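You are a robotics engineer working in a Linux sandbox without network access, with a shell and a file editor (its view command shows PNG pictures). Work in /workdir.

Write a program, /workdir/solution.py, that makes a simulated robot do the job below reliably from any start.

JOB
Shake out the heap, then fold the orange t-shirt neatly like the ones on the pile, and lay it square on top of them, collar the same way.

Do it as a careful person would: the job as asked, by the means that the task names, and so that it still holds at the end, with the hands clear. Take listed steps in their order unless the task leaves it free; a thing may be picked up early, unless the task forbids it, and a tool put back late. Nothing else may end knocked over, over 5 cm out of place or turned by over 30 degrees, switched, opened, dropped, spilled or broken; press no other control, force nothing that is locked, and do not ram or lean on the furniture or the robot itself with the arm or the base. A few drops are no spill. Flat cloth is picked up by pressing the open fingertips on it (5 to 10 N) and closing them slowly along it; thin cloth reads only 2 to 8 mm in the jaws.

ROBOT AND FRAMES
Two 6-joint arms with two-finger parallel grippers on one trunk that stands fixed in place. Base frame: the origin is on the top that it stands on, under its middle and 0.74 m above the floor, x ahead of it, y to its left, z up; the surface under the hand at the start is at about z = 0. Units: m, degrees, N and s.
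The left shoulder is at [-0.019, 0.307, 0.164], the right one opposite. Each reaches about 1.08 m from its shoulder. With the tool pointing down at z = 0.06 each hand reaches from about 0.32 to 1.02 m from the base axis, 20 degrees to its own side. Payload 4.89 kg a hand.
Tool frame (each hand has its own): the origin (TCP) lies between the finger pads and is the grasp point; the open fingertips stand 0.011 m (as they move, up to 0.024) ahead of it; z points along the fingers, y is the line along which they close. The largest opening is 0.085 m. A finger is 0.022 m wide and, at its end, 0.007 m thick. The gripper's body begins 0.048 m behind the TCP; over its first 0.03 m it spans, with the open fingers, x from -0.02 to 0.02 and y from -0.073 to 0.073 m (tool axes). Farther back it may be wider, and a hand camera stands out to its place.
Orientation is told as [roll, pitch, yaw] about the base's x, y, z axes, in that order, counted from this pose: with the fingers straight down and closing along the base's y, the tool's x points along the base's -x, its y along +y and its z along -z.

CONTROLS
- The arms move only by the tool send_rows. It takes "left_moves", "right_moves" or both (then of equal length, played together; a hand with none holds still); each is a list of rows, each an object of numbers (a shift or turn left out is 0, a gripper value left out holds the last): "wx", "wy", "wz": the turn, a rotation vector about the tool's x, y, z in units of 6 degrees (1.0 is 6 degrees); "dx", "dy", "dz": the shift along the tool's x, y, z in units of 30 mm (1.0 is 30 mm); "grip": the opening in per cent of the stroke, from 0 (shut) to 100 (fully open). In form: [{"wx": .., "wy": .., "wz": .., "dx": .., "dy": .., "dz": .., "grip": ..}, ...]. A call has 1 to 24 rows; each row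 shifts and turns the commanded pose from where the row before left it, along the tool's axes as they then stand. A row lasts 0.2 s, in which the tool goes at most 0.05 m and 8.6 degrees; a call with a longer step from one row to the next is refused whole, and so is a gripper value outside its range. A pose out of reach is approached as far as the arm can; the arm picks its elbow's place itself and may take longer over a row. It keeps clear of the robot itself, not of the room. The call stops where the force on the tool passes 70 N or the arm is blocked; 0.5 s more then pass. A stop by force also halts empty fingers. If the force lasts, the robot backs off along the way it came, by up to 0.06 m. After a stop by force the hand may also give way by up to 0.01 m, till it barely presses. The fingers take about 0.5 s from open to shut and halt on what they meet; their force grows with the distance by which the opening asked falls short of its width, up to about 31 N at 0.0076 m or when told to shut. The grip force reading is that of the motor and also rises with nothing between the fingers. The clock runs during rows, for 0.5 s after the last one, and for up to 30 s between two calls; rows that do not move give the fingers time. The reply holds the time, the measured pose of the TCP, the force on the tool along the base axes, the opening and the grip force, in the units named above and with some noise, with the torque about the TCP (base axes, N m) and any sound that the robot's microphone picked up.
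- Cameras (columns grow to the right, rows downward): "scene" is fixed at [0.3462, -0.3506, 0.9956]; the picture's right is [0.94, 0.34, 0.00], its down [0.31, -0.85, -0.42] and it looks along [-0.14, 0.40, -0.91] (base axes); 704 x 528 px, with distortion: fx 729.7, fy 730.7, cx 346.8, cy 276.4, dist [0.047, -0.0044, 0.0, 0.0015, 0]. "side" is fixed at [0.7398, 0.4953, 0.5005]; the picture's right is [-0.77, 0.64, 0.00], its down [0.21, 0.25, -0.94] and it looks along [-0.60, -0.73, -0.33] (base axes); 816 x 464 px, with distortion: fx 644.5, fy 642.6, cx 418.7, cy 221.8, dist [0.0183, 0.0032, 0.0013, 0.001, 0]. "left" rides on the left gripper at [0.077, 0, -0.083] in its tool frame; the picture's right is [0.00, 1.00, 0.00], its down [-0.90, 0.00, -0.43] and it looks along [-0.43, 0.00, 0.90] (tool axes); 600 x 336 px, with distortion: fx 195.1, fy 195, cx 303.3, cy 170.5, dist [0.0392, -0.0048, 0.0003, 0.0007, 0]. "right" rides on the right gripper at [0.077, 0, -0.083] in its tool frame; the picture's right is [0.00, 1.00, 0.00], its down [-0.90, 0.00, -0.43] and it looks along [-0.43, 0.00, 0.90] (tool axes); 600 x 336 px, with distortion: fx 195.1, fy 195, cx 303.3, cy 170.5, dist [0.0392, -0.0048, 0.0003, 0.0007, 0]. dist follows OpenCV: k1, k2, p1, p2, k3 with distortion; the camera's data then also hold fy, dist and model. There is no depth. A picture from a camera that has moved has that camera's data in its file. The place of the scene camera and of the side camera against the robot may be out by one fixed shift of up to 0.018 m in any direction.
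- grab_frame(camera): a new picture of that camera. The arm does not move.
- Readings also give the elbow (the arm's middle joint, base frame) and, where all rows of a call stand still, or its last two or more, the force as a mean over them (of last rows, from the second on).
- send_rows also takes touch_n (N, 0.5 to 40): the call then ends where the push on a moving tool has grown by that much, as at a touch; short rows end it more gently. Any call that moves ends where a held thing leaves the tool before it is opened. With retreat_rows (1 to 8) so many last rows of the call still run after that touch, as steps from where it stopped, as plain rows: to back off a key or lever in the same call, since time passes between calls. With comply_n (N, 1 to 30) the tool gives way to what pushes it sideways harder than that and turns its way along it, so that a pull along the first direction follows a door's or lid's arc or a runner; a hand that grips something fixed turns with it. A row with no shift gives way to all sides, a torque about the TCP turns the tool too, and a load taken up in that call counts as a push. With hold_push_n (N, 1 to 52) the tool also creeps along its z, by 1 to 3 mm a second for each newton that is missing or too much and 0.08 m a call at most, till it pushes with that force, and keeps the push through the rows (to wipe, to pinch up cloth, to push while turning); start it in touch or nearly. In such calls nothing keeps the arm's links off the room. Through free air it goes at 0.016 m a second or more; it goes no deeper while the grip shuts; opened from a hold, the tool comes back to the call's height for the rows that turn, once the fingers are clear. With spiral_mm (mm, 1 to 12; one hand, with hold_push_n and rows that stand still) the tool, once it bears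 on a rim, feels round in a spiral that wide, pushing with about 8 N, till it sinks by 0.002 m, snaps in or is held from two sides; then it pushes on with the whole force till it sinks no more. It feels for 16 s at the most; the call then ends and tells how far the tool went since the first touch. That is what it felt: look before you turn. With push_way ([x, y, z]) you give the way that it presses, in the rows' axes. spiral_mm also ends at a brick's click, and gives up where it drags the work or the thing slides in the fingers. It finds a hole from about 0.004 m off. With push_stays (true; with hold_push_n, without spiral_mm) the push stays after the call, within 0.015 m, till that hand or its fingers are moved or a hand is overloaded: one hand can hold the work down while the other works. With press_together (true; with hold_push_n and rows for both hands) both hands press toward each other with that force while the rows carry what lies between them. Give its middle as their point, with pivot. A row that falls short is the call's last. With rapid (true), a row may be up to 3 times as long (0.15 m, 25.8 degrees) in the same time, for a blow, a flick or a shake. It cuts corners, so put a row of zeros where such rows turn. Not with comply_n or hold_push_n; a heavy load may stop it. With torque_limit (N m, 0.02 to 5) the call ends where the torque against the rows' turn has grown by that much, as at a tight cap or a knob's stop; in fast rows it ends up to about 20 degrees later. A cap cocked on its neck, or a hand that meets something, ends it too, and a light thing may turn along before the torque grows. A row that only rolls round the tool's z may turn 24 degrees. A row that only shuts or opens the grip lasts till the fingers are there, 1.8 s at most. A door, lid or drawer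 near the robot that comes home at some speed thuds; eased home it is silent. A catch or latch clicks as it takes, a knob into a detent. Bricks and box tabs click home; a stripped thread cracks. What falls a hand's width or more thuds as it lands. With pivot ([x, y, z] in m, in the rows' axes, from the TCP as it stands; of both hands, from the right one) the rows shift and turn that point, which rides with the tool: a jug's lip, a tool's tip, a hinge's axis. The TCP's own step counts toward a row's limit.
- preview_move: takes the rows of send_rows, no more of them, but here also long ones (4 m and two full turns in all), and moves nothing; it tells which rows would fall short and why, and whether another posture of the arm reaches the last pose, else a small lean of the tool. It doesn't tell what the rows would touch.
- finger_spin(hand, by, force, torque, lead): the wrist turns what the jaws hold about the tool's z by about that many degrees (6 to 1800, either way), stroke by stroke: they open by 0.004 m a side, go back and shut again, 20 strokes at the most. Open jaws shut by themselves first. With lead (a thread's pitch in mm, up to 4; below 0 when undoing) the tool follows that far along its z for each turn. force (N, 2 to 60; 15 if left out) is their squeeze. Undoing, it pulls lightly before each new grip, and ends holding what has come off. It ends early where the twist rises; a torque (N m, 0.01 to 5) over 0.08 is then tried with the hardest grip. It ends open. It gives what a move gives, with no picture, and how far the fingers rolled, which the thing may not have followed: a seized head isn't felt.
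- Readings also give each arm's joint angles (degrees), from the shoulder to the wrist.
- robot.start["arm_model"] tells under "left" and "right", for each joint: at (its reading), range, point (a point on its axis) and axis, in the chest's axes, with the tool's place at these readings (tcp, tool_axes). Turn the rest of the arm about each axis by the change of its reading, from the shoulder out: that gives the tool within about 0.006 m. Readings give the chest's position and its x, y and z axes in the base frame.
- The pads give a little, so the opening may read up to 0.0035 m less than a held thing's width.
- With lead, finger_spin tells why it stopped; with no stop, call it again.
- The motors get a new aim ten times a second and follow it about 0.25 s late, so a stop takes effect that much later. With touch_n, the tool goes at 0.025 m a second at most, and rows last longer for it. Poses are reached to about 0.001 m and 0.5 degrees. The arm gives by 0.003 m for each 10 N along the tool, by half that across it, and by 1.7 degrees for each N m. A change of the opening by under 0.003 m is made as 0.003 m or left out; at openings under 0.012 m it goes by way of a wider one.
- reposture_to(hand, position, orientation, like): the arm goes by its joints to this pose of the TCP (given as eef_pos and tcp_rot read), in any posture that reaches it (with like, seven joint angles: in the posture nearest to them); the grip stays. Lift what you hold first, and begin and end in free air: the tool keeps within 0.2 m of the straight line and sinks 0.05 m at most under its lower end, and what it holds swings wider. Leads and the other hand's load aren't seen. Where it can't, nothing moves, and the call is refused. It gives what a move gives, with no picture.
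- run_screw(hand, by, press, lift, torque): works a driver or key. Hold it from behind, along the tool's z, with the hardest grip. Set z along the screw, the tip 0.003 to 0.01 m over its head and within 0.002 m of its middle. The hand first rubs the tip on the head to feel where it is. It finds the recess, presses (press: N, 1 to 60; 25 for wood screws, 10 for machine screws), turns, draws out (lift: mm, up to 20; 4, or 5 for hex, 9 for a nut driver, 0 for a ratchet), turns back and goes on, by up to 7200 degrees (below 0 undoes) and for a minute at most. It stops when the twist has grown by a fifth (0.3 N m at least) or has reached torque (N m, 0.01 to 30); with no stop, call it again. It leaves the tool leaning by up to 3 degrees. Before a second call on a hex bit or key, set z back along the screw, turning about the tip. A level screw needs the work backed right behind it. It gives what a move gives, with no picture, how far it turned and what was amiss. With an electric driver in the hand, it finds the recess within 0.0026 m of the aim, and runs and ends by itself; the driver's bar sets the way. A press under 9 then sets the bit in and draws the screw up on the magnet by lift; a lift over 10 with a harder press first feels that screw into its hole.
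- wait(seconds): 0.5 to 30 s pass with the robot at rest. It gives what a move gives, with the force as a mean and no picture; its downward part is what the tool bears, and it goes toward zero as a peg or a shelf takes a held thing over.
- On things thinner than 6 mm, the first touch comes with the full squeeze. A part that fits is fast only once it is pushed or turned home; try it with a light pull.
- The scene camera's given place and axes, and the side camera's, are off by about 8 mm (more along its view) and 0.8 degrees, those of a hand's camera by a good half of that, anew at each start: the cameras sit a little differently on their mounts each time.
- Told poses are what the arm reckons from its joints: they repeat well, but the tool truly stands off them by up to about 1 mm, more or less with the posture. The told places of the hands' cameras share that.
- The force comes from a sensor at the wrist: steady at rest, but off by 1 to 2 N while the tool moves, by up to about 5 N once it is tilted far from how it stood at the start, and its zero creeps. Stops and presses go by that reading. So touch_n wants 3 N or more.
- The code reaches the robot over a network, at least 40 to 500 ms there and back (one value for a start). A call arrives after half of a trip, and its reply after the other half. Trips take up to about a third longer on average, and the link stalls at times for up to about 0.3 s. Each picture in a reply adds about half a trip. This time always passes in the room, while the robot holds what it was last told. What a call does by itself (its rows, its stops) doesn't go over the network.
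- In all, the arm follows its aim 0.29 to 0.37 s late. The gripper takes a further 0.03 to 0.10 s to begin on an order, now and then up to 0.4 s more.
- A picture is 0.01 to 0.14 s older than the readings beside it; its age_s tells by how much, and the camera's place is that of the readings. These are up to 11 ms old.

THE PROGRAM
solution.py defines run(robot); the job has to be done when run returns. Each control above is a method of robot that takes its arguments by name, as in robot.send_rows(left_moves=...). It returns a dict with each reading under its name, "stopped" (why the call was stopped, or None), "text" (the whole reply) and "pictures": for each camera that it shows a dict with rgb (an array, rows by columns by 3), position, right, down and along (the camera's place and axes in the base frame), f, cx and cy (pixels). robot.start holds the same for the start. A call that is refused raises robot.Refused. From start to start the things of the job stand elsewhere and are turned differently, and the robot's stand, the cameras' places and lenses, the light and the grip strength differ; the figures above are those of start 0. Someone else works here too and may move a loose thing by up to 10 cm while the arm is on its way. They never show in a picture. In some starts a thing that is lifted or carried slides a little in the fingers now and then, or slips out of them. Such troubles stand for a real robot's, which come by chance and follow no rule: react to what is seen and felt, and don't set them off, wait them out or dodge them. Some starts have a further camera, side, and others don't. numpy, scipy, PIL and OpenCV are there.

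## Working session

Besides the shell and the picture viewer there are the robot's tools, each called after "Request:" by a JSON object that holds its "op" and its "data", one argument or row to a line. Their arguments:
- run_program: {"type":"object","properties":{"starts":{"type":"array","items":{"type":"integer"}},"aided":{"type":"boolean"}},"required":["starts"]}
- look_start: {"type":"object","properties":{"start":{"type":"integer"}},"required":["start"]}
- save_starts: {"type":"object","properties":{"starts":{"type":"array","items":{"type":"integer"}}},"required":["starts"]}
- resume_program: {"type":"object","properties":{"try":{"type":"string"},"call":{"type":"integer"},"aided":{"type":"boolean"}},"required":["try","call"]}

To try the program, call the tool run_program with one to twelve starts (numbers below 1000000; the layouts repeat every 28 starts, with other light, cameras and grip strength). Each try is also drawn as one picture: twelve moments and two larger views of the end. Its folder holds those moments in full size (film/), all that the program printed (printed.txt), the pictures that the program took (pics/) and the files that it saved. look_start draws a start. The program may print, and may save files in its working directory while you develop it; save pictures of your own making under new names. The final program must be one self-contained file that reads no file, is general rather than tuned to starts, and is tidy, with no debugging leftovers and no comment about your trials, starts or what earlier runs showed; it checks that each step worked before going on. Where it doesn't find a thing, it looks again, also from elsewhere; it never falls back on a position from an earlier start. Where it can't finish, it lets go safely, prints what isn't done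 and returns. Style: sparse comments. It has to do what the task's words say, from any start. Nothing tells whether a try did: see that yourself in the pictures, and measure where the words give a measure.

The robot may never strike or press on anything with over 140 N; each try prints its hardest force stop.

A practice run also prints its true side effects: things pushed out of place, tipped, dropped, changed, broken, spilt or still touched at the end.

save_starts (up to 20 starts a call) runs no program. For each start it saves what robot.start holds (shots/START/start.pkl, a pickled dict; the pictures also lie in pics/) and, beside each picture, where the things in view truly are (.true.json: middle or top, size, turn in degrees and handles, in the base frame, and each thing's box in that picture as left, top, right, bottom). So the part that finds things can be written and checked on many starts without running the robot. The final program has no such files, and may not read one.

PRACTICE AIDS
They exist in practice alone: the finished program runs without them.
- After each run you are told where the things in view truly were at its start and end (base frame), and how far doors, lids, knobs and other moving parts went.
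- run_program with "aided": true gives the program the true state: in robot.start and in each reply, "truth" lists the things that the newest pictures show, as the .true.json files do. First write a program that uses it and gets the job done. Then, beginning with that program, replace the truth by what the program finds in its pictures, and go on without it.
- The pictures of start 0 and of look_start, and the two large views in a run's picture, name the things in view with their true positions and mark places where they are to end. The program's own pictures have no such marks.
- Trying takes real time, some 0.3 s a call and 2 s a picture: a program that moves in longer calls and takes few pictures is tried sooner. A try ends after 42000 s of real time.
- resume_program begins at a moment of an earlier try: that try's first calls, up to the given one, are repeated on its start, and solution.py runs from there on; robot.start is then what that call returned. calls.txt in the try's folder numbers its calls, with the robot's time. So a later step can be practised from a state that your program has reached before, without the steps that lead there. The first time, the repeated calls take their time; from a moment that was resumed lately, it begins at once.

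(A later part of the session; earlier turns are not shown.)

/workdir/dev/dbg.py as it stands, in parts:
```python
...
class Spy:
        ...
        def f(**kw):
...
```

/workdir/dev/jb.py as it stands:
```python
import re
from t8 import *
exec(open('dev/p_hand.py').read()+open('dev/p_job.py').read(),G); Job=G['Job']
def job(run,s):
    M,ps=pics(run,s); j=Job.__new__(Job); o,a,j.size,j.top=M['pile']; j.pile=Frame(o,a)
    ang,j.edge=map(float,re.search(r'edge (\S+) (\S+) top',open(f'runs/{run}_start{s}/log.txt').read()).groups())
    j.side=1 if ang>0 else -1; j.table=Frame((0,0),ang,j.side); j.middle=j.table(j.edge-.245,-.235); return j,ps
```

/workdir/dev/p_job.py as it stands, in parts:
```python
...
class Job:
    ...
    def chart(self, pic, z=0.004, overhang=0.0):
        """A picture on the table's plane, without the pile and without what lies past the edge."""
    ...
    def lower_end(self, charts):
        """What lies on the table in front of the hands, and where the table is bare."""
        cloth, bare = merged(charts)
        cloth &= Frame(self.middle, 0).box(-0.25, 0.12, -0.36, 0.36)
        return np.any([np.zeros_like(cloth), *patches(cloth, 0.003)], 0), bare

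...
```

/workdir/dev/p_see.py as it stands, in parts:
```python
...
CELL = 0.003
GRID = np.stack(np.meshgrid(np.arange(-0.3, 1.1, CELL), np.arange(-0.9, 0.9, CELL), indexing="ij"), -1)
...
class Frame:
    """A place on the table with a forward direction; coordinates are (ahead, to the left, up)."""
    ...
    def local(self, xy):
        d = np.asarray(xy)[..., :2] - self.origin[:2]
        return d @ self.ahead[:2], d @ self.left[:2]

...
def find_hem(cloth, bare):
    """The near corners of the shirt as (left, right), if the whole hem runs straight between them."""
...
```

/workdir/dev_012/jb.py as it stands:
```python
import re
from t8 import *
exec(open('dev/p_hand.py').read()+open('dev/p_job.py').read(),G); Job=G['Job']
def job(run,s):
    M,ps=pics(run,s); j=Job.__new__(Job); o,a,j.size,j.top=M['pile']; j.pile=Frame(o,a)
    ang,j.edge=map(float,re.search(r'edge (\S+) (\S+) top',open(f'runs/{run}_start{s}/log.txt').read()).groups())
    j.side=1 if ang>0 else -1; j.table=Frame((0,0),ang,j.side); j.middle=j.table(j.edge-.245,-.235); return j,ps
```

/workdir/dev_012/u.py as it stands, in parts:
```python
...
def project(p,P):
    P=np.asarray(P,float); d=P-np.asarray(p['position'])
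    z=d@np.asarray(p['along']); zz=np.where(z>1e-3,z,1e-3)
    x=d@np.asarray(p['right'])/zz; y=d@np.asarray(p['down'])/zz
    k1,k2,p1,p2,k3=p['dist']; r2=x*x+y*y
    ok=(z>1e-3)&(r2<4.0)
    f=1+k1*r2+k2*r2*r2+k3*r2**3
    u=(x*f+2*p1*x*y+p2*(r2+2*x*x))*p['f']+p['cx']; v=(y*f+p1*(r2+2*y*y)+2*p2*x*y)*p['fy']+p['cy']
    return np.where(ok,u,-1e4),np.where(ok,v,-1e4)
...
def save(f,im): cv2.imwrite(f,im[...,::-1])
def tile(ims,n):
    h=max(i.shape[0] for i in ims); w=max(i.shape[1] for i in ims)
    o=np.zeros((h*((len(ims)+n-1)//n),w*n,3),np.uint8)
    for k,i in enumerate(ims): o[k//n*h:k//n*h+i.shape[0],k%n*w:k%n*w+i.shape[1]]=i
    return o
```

```bash
cd /workdir; cat > dev/dg.py <<'E'
import sys,glob; sys.path.insert(0,'dev')
from jb import *
# every lay_out: which corner each hand holds, width, area, centroid, hem
for run in sys.argv[1].split(','):
  for d in sorted(glob.glob(f'runs/{run}_start*')):
    s=d.split('start')[1]
    try: j,ps=job(run,s)
    except Exception as e: print(s,e); continue
    log=open(d+'/log.txt').read().split('\n'); pos={}
    for l in log:
        m=re.search(r'^ *(\d+) .*\|l (\S+) (\S+) (\S+) \S+ o(\S+) \|r (\S+) (\S+) (\S+) \S+ o(\S+)',l)
        if m: pos[int(m.group(1))]=np.array(m.groups()[1:],float).reshape(2,4)
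    q=[p for p in ps if 'lay_out' in p['who']]
    for a,b in zip(q[::2],q[1::2]):
        P_=pos[max(k for k in pos if k<=a['call'])]; C=np.array(a['truth']['own_corners']); t=[]
        for p in P_:
            e=np.linalg.norm(C-p[:3]+[0,0,.02],axis=1); o=np.argsort(e); t.append('+'.join('%s%d'%('hHSs'[k],100*e[k]) for k in o[:2] if k==o[0] or e[k]<.13))
        cloth,bare=j.lower_end([j.chart(a),j.chart(b)]); f=Frame(j.middle,0)
        c=f.local(GRID[cloth].mean(0)) if cloth.any() else (9,9)
        tip=f.local(GRID[cloth][GRID[cloth][:,0].argmin()]) if cloth.any() else (9,9)
        print(run,s,'@%3d'%a['call'],'%-16s'%'/'.join(t),'w %.3f'%np.linalg.norm(P_[0,:2]-P_[1,:2]),'area %.3f'%(cloth.sum()*CELL**2),'c %.2f %.2f'%c,'tip %.2f %.2f'%tip,'HEM' if find_hem(cloth,bare) else '',flush=True)
E
python3 dev/dg.py 013,014
```

```text
013 1009 @ 28 S1/s1            w 0.669 area 0.059 c 0.04 0.05 tip -0.04 -0.16 HEM
013 1012 @ 32 S1/s1            w 0.665 area 0.069 c 0.05 0.04 tip -0.05 -0.16 HEM
013 1012 @ 78 H1/s2            w 0.687 area 0.018 c 0.07 -0.03 tip -0.02 -0.07 
013 1012 @ 91 H2/s2            w 0.669 area 0.013 c 0.09 0.01 tip 0.04 -0.07 
013 1012 @108 H2/s3            w 0.683 area 0.011 c 0.09 -0.01 tip 0.04 -0.07 
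013 1012 @120 H7/s3            w 0.584 area 0.011 c 0.09 0.07 tip 0.05 0.14 
013 1013 @ 28 S2/h1+s3         w 0.700 area 0.005 c 0.07 -0.11 tip 0.04 -0.02 
013 1013 @ 41 S2/s3+h4         w 0.657 area 0.014 c 0.07 -0.12 tip 0.01 -0.08 
013 1013 @ 59 S2/s1+h3         w 0.697 area 0.000 c 9.00 9.00 tip 9.00 9.00 
013 1013 @ 71 S1/s4+h9         w 0.540 area 0.009 c 0.08 -0.12 tip 0.03 -0.06 
013 1013 @ 89 S1/s2            w 0.685 area 0.074 c 0.03 -0.01 tip -0.07 -0.22 HEM
013 1015 @ 28 S1/s1            w 0.694 area 0.059 c 0.04 0.02 tip -0.04 -0.18 HEM
013 1016 @ 29 S1/s2            w 0.676 area 0.055 c 0.05 0.03 tip -0.03 -0.17 HEM
013 1017 @ 28 S2/s2            w 0.660 area 0.069 c 0.04 0.04 tip -0.06 -0.15 HEM
013 1019 @ 28 S1/s2            w 0.684 area 0.058 c 0.04 0.04 tip -0.04 -0.17 HEM
013 1023 @ 28 S0/h0            w 0.725 area 0.008 c 0.09 0.08 tip 0.04 0.02 
013 1023 @ 42 S0/s1            w 0.615 area 0.057 c 0.05 0.03 tip -0.06 -0.16 HEM
013 1028 @ 28 S1/s0            w 0.672 area 0.062 c 0.04 0.03 tip -0.05 -0.18 HEM
013 1030 @ 29 S0/s1            w 0.708 area 0.047 c 0.05 0.02 tip -0.02 -0.19 HEM
013 1032 @ 29 S1/s1            w 0.657 area 0.065 c 0.04 0.03 tip -0.06 -0.17 HEM
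013 1034 @ 27 S2/h2            w 0.701 area 0.007 c 0.08 0.05 tip 0.04 -0.10 
013 1034 @ 40 S2/h0            w 0.664 area 0.015 c 0.08 -0.01 tip 0.02 -0.11 
013 1034 @ 58 S2/h0            w 0.725 area 0.012 c 0.09 0.02 tip 0.03 -0.08 
013 1034 @ 71 S2/h1            w 0.672 area 0.017 c 0.07 0.00 tip 0.00 -0.09 
013 1034 @ 88 S2/h1            w 0.699 area 0.012 c 0.07 0.07 tip 0.01 -0.08 
013 1034 @103 S2/s2            w 0.617 area 0.059 c 0.05 0.02 tip -0.05 -0.16 HEM
014 1008 @ 28 S1/s2            w 0.698 area 0.050 c 0.05 0.03 tip -0.02 -0.19 HEM
014 1010 @ 27 S1/h0            w 0.692 area 0.011 c 0.07 0.03 tip 0.02 -0.11 
014 1010 @ 39 S1/s1            w 0.614 area 0.057 c 0.06 0.02 tip -0.03 -0.18 HEM
014 1011 @ 28 h0/S1            w 0.726 area 0.017 c 0.07 -0.01 tip 0.02 0.08 
014 1011 @ 41 s0/S1            w 0.646 area 0.068 c 0.04 -0.03 tip -0.05 0.16 HEM
014 1011 @ 78 S3/h0            w 0.704 area 0.000 c 9.00 9.00 tip 9.00 9.00 
014 1011 @ 91 S3/s1            w 0.548 area 0.081 c 0.03 -0.01 tip -0.07 -0.13 HEM
014 1011 @109 S1/s1            w 0.726 area 0.063 c 0.03 -0.01 tip -0.04 -0.23 HEM
014 1012 @ 33 S2/h1            w 0.704 area 0.017 c 0.07 -0.01 tip 0.01 -0.09 
014 1012 @ 45 S2/s1            w 0.605 area 0.036 c 0.07 -0.05 tip -0.01 -0.19 
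014 1012 @ 63 H0/s1            w 0.689 area 0.028 c 0.06 -0.00 tip -0.01 0.09 
014 1012 @ 75 S1/s1            w 0.604 area 0.046 c 0.07 0.02 tip -0.00 0.21 HEM
014 1014 @ 27 h0/S2            w 0.684 area 0.024 c 0.06 0.01 tip -0.01 0.08 
014 1014 @ 39 s1/S2            w 0.617 area 0.054 c 0.04 0.00 tip -0.03 0.18 HEM
014 1014 @ 77 S3/h0            w 0.751 area 0.004 c 0.11 -0.12 tip 0.09 -0.20 
014 1014 @ 90 S3/s0            w 0.575 area 0.073 c 0.03 0.00 tip -0.06 -0.18 HEM
014 1020 @ 28 S2/s1            w 0.655 area 0.064 c 0.04 0.04 tip -0.05 -0.15 HEM
014 1020 @ 84 H11/s24          w 0.647 area 0.000 c 9.00 9.00 tip 9.00 9.00 
014 1020 @ 96 h9/s22           w 0.553 area 0.022 c 0.09 -0.07 tip 0.02 -0.25 
014 1020 @113 H7/s23           w 0.646 area 0.009 c 0.08 -0.14 tip 0.04 -0.11 
014 1020 @125 h6/s23           w 0.552 area 0.027 c 0.08 -0.03 tip 0.01 -0.27 
014 1020 @142 h6/S27           w 0.666 area 0.011 c 0.09 0.13 tip 0.03 0.16 
014 1020 @154 h3/H0            w 0.459 area 0.089 c 0.02 0.01 tip -0.09 -0.23 HEM
014 1020 @173 s2/H1            w 0.749 area 0.014 c 0.06 -0.12 tip 0.01 -0.16 
014 1020 @185 S11/H0           w 0.549 area 0.066 c 0.06 0.02 tip -0.03 0.26 
014 1020 @203 S13/h0           w 0.725 area 0.000 c 9.00 9.00 tip 9.00 9.00 
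014 1020 @216 S12/s1           w 0.554 area 0.079 c 0.04 -0.03 tip -0.07 -0.25 HEM
014 1022 @ 28 S1/s2            w 0.685 area 0.058 c 0.05 0.04 tip -0.03 -0.18 HEM
014 1022 @ 84 S3/h16           w 0.465 area 0.000 c 9.00 9.00 tip 9.00 9.00 
014 1022 @ 95 H5/h15           w 0.337 area 0.000 c 9.00 9.00 tip 9.00 9.00 
014 1022 @110 H22/h16          w 0.416 area 0.000 c 9.00 9.00 tip 9.00 9.00 
014 1022 @122 H18/s26          w 0.494 area 0.000 c 9.00 9.00 tip 9.00 9.00 
014 1022 @145 H20/s2           w 0.660 area 0.000 c 9.00 9.00 tip 9.00 9.00 
014 1022 @157 H20/s21          w 0.513 area 0.009 c 0.09 0.13 tip 0.03 0.12 
014 1022 @179 H20/s6           w 0.588 area 0.000 c 9.00 9.00 tip 9.00 9.00 
014 1022 @193 H19/h2           w 0.470 area 0.023 c 0.05 0.01 tip -0.03 -0.05 
014 1022 @215 H20/s3           w 0.604 area 0.000 c 9.00 9.00 tip 9.00 9.00 
014 1022 @228 H19/h2           w 0.453 area 0.017 c 0.05 -0.02 tip -0.03 -0.06 
014 1025 @ 28 S1/s0            w 0.696 area 0.073 c 0.03 0.02 tip -0.06 -0.01 HEM
014 1025 @ 57 S3/h3            w 0.762 area 0.000 c 9.00 9.00 tip 9.00 9.00 
014 1025 @ 70 s0/h2            w 0.520 area 0.084 c 0.04 0.03 tip -0.07 0.11 HEM
014 1025 @ 88 s0/H1            w 0.693 area 0.034 c 0.05 0.01 tip -0.04 -0.14 
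014 1025 @106 s19/H1           w 0.709 area 0.005 c 0.10 0.17 tip 0.07 0.14 
014 1025 @118 S16/H1           w 0.535 area 0.013 c 0.08 0.17 tip 0.04 0.14 
014 1025 @136 s14/H1           w 0.708 area 0.000 c 9.00 9.00 tip 9.00 9.00 
014 1025 @149 S0/H2            w 0.533 area 0.028 c 0.05 0.14 tip -0.02 0.15 
014 1025 @167 s11/H1           w 0.724 area 0.000 c 9.00 9.00 tip 9.00 9.00 
014 1025 @180 S0/H2            w 0.545 area 0.031 c 0.05 0.14 tip -0.04 0.15 
014 1026 @ 40 S2/h2            w 0.723 area 0.005 c 0.08 0.16 tip 0.04 0.11 
014 1026 @ 53 S2/s6            w 0.616 area 0.070 c 0.04 -0.01 tip -0.05 -0.19 HEM
014 1029 @ 28 S0/s2            w 0.732 area 0.066 c 0.03 0.00 tip -0.06 -0.19 HEM
014 1033 @ 29 S1/s1            w 0.677 area 0.058 c 0.05 0.03 tip -0.04 -0.18 HEM
014 1040 @ 28 S2/s1            w 0.693 area 0.055 c 0.03 0.04 tip -0.04 -0.19 HEM
```

```bash
cd /workdir; for s in 1008 1010 1011 1012 1014 1026 1029 1033 1040; do echo "$s $(grep -E '^(limit|PAT)' runs/014_start$s/log.txt | awk '{ if($1=="limit") printf "lim %.3f ", $2; else if($1=="PAT0") printf "%s ", $2; else printf "%s ", $4}')  $(grep '^check' runs/014_start$s/log.txt | tail -1 | sed 's/np.float64//g' | cut -c1-110)"; done; cat dev/fin.py; cat runs/014_start1008/printed.txt | cut -c1-1500; ls runs/014_start1008/pics | tail -5; ls runs/014_start1008/film
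```

```text
1008 lim 0.002 0.094 0.08 0.079 0.079 0.079   check 0.2033396 ((0.01049741826068155), (-0.0022436521537403135)) 2.1102905427774843 0
1010 lim 0.000 0.089 0.076 0.072 0.071 0.072   check 0.19825432 ((0.014126532407006944), (-0.0009906804504645377)) 3.079702506845699 0
1011 lim -0.000 0.082 0.076 0.072 0.072 0.072   check 0.20901825 ((0.007885892956069701), (-0.004340248355190744)) -0.9510921308451259 0
1012 lim 0.082 0.102 0.087 0.087 0.087 0.087   check 0.2098054 ((0.0008818645934170333), (-0.0016148832453278825)) -7.228108688684017 0
1014 lim -0.000 0.103 0.09 0.09 0.09 0.09   check 0.18805857 ((0.007562137845500173), (-0.0019517478657973273)) 1.2369491172491323 0
1026 lim -0.000 0.087 0.077 0.074 0.074 0.074   check 0.22656955 ((-0.0006223881987168098), (-0.002503563143373254)) -1.9782971370955948 0
1029 lim 0.000 0.085 0.079 0.075 0.075 0.075   check 0.21356444 ((0.008235447099099454), (-0.0010900638707741729)) -0.27577017664662407 0
1033 lim 0.000 0.084 0.077 0.077 0.076 0.076   check 0.19324087 ((0.015165595992116643), (-0.00019548094685851295)) 2.605693374457509 0
1040 lim 0.078 0.098 0.084 0.084 0.083 0.083   check 0.20351247 ((0.004001872293200115), (0.002057829709232832)) -4.701684142298802 0
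import sys,pickle,re,ast
from u import *
# fin.py run starts : final top view in the pile's true frame, with the pile's box and +-2.5cm
run=sys.argv[1]; ims=[]
for s in sys.argv[2].split(','):
    d=f'runs/{run}_start{s}'; M=pickle.load(open(d+'/meta.pkl','rb'))
    m=M['meta'][-1]; f=sorted(glob.glob(d+f'/pics/*_{m["cam"]}.png'))[-1]; pic=dict(m,rgb=cv2.imread(f)[...,::-1].copy())
    tp=[t for t in (M['end'] or []) if t['name'][0]=='f']; sh=[t for t in (M['end'] or []) if t['name'][0]=='o']
    if tp: t=max(tp,key=lambda t:t['centre'][2]); c=np.array(t['centre']); ang=np.radians(t['yaw']+90)
    else: c=M['pile'][0]; ang=np.radians(M['pile'][1])
    A=np.array([np.cos(ang),np.sin(ang),0]); B=np.array([-A[1],A[0],0]); r=.001; n=240
    a,b=np.meshgrid(np.arange(n,-n,-1)*r,np.arange(n,-n,-1)*r,indexing='ij')
    Pt=c*[1,1,0]+a[...,None]*A+b[...,None]*B+[0,0,.055]; u,v=project(pic,Pt); im=cv2.remap(pic['rgb'],u.astype('f4'),v.astype('f4'),cv2.INTER_CUBIC)
    for g,col in((0,(0,255,0)),(25,(0,0,255)),(-25,(0,0,255))): cv2.rectangle(im,(n-143-g,n-186-g),(n+143+g,n+186+g),col,1)
    txt=s
    if sh:
        t=sh[0]; loc=lambda p:((np.array(p)-c)@A,(np.array(p)-c)@B)
        C=np.array([loc(p) for p in t['corners']]); print(s,'corners',np.round(C,3).tolist(),'neck',np.round(loc(t['neck']),3),'top',t['top_z'],'open',t['lies_open'],'own',np.round([loc(p) for p in t['own_corners']],3).tolist(),'pile est',np.round(loc(M['pile'][0]),3),round(M['pile'][1]-np.degrees(ang),1),np.round(M['pile'][2],3),round(M['pile'][3],3))
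        for p in list(C)+[loc(t['neck'])]: cv2.circle(im,(int(n-p[1]/r),int(n-p[0]/r)),3,(255,0,255),-1)
        for p in t['own_corners']: p=loc(p); cv2.circle(im,(int(n-p[1]/r),int(n-p[0]/r)),3,(255,255,255),1)
    cv2.putText(im,txt,(5,20),0,.7,(255,0,0),2); ims.append(im)
save('v/fin.jpg',tile(ims,4))
0 t=207 ok
105_right.png
106_side.json
106_side.png
107_scene.json
107_scene.png
00_0s.png
01_16s.png
02_32s.png
03_52s.png
04_72s.png
05_86s.png
06_103s.png
07_118s.png
08_140s.png
09_169s.png
10_189s.png
11_210s.png
```

```bash
cd /workdir; python3 dev/fin.py 014 1008,1010,1011,1012,1014,1026,1029,1033,1040 | cut -c1-260; cat dev/show.py; python3 - <<'E'
import glob,cv2,numpy as np,json,sys
sys.path.insert(0,'dev')
from u import *
ims=[]
for s in (1008,1010,1014,1012,1040,1029):
    for c in ('scene','side'):
        fs=sorted(glob.glob(f'runs/014_start{s}/pics/*_{c}.png'))
        if not fs: ims.append(np.zeros((360,480,3),np.uint8)); continue
        f=fs[-1]; im=cv2.imread(f)[...,::-1]; m=json.load(open(f[:-3]+'json'))
        import pickle; M=pickle.load(open(f'runs/014_start{s}/meta.pkl','rb')); p=M['pile'][0]+[0,0,.04]
        m['rgb']=im
        if 'f' not in m: m['f']=m['fx']
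        u,v=project(m,p[None,None]); u,v=int(u.ravel()[0]),int(v.ravel()[0]); d=np.linalg.norm(p-np.array(m['position'])); r=int(m['f']*.3/d)
        pad=cv2.copyMakeBorder(im,400,400,400,400,0); cr=pad[400+v-int(r*.75):400+v+int(r*.75),400+u-r:400+u+r]; cr=cv2.resize(cr,(480,360),interpolation=cv2.INTER_CUBIC); cv2.putText(cr,f'{s} {c}',(5,20),0,.6,(255,0,0),2); ims.append(cr)
save('v/a.jpg',tile(ims,4))
E
```

```text
1008 corners [[-0.163, -0.134], [0.16, -0.143], [0.139, 0.147], [-0.167, 0.139]] neck [0.17  0.005] top 0.079 open 0.3 own [[0.129, 0.036], [0.109, -0.041], [0.039, 0.025], [0.024, -0.044]] pile est [-0.004 -0.002] 0.1 [0.348 0.271] 0.027
1010 corners [[-0.174, 0.136], [-0.162, -0.144], [0.163, -0.142], [0.153, 0.14]] neck [0.171 0.008] top 0.072 open 0.31 own [[0.136, 0.043], [0.099, -0.056], [0.046, 0.026], [0.019, -0.04]] pile est [-0.001 -0.001] 0.1 [0.352 0.273] 0.026
1011 corners [[-0.168, 0.139], [-0.178, -0.126], [0.163, -0.129], [0.142, 0.155]] neck [ 0.17  -0.011] top 0.072 open 0.29 own [[0.129, 0.042], [0.117, -0.03], [0.014, 0.031], [0.057, -0.036]] pile est [-0.003 -0.   ] 0.2 [0.349 0.271] 0.038
1012 corners [[-0.177, 0.137], [-0.19, -0.113], [0.137, -0.132], [0.157, 0.136]] neck [ 0.165 -0.009] top 0.087 open 0.28 own [[0.133, 0.049], [0.09, -0.009], [0.014, 0.029], [0.035, -0.05]] pile est [-0.005 -0.001] -0.9 [0.35  0.273] 0.027
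1014 corners [[-0.155, -0.133], [0.15, -0.142], [0.147, 0.137], [-0.179, 0.134]] neck [0.165 0.004] top 0.09 open 0.29 own [[0.13, 0.03], [0.129, -0.028], [0.029, 0.033], [0.001, -0.048]] pile est [-0.005  0.001] 0.4 [0.347 0.27 ] 0.03
1026 corners [[-0.182, 0.135], [-0.172, -0.145], [0.139, -0.142], [0.14, 0.149]] neck [ 0.156 -0.009] top 0.074 open 0.3 own [[0.124, 0.024], [0.112, -0.04], [-0.003, 0.035], [0.037, -0.046]] pile est [-0.002 -0.   ] -0.2 [0.35  0.273] 0.035
1029 corners [[-0.165, 0.148], [-0.172, -0.133], [0.147, -0.143], [0.147, 0.135]] neck [0.163 0.003] top 0.075 open 0.29 own [[0.116, 0.013], [0.124, -0.049], [0.019, 0.026], [0.038, -0.047]] pile est [-0.003 -0.   ] -0.2 [0.349 0.272] 0.037
1033 corners [[-0.17, 0.139], [-0.158, -0.143], [0.152, -0.156], [0.148, 0.149]] neck [0.17  0.004] top 0.076 open 0.3 own [[0.126, 0.022], [0.121, -0.081], [0.042, 0.024], [0.028, -0.052]] pile est [-0.004  0.   ] -0.6 [0.348 0.272] 0.029
1040 corners [[-0.17, 0.147], [-0.173, -0.138], [0.13, -0.137], [0.148, 0.139]] neck [ 0.158 -0.004] top 0.083 open 0.28 own [[0.136, 0.041], [0.083, -0.005], [0.014, 0.054], [0.026, -0.041]] pile est [-0.004  0.001] -1.1 [0.348 0.272] 0.036
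import sys
from u import *
# show.py out ncols scale files...
out,n,sc=sys.argv[1],int(sys.argv[2]),float(sys.argv[3]); ims=[]
for f in sys.argv[4:]:
    im=cv2.imread(f)[...,::-1]; k=sc*336/im.shape[0] if sc>0 else -sc
    im=cv2.resize(im,None,fx=k,fy=k,interpolation=cv2.INTER_AREA if k<1 else cv2.INTER_CUBIC)
    t=f.split('/'); cv2.putText(im,(t[1].split('_')[-1] if len(t)>2 else '')+' '+t[-1][:-4],(4,16),0,.5,(255,255,0),1); ims.append(im)
save('v/'+out+'.jpg',tile(ims,n))
```

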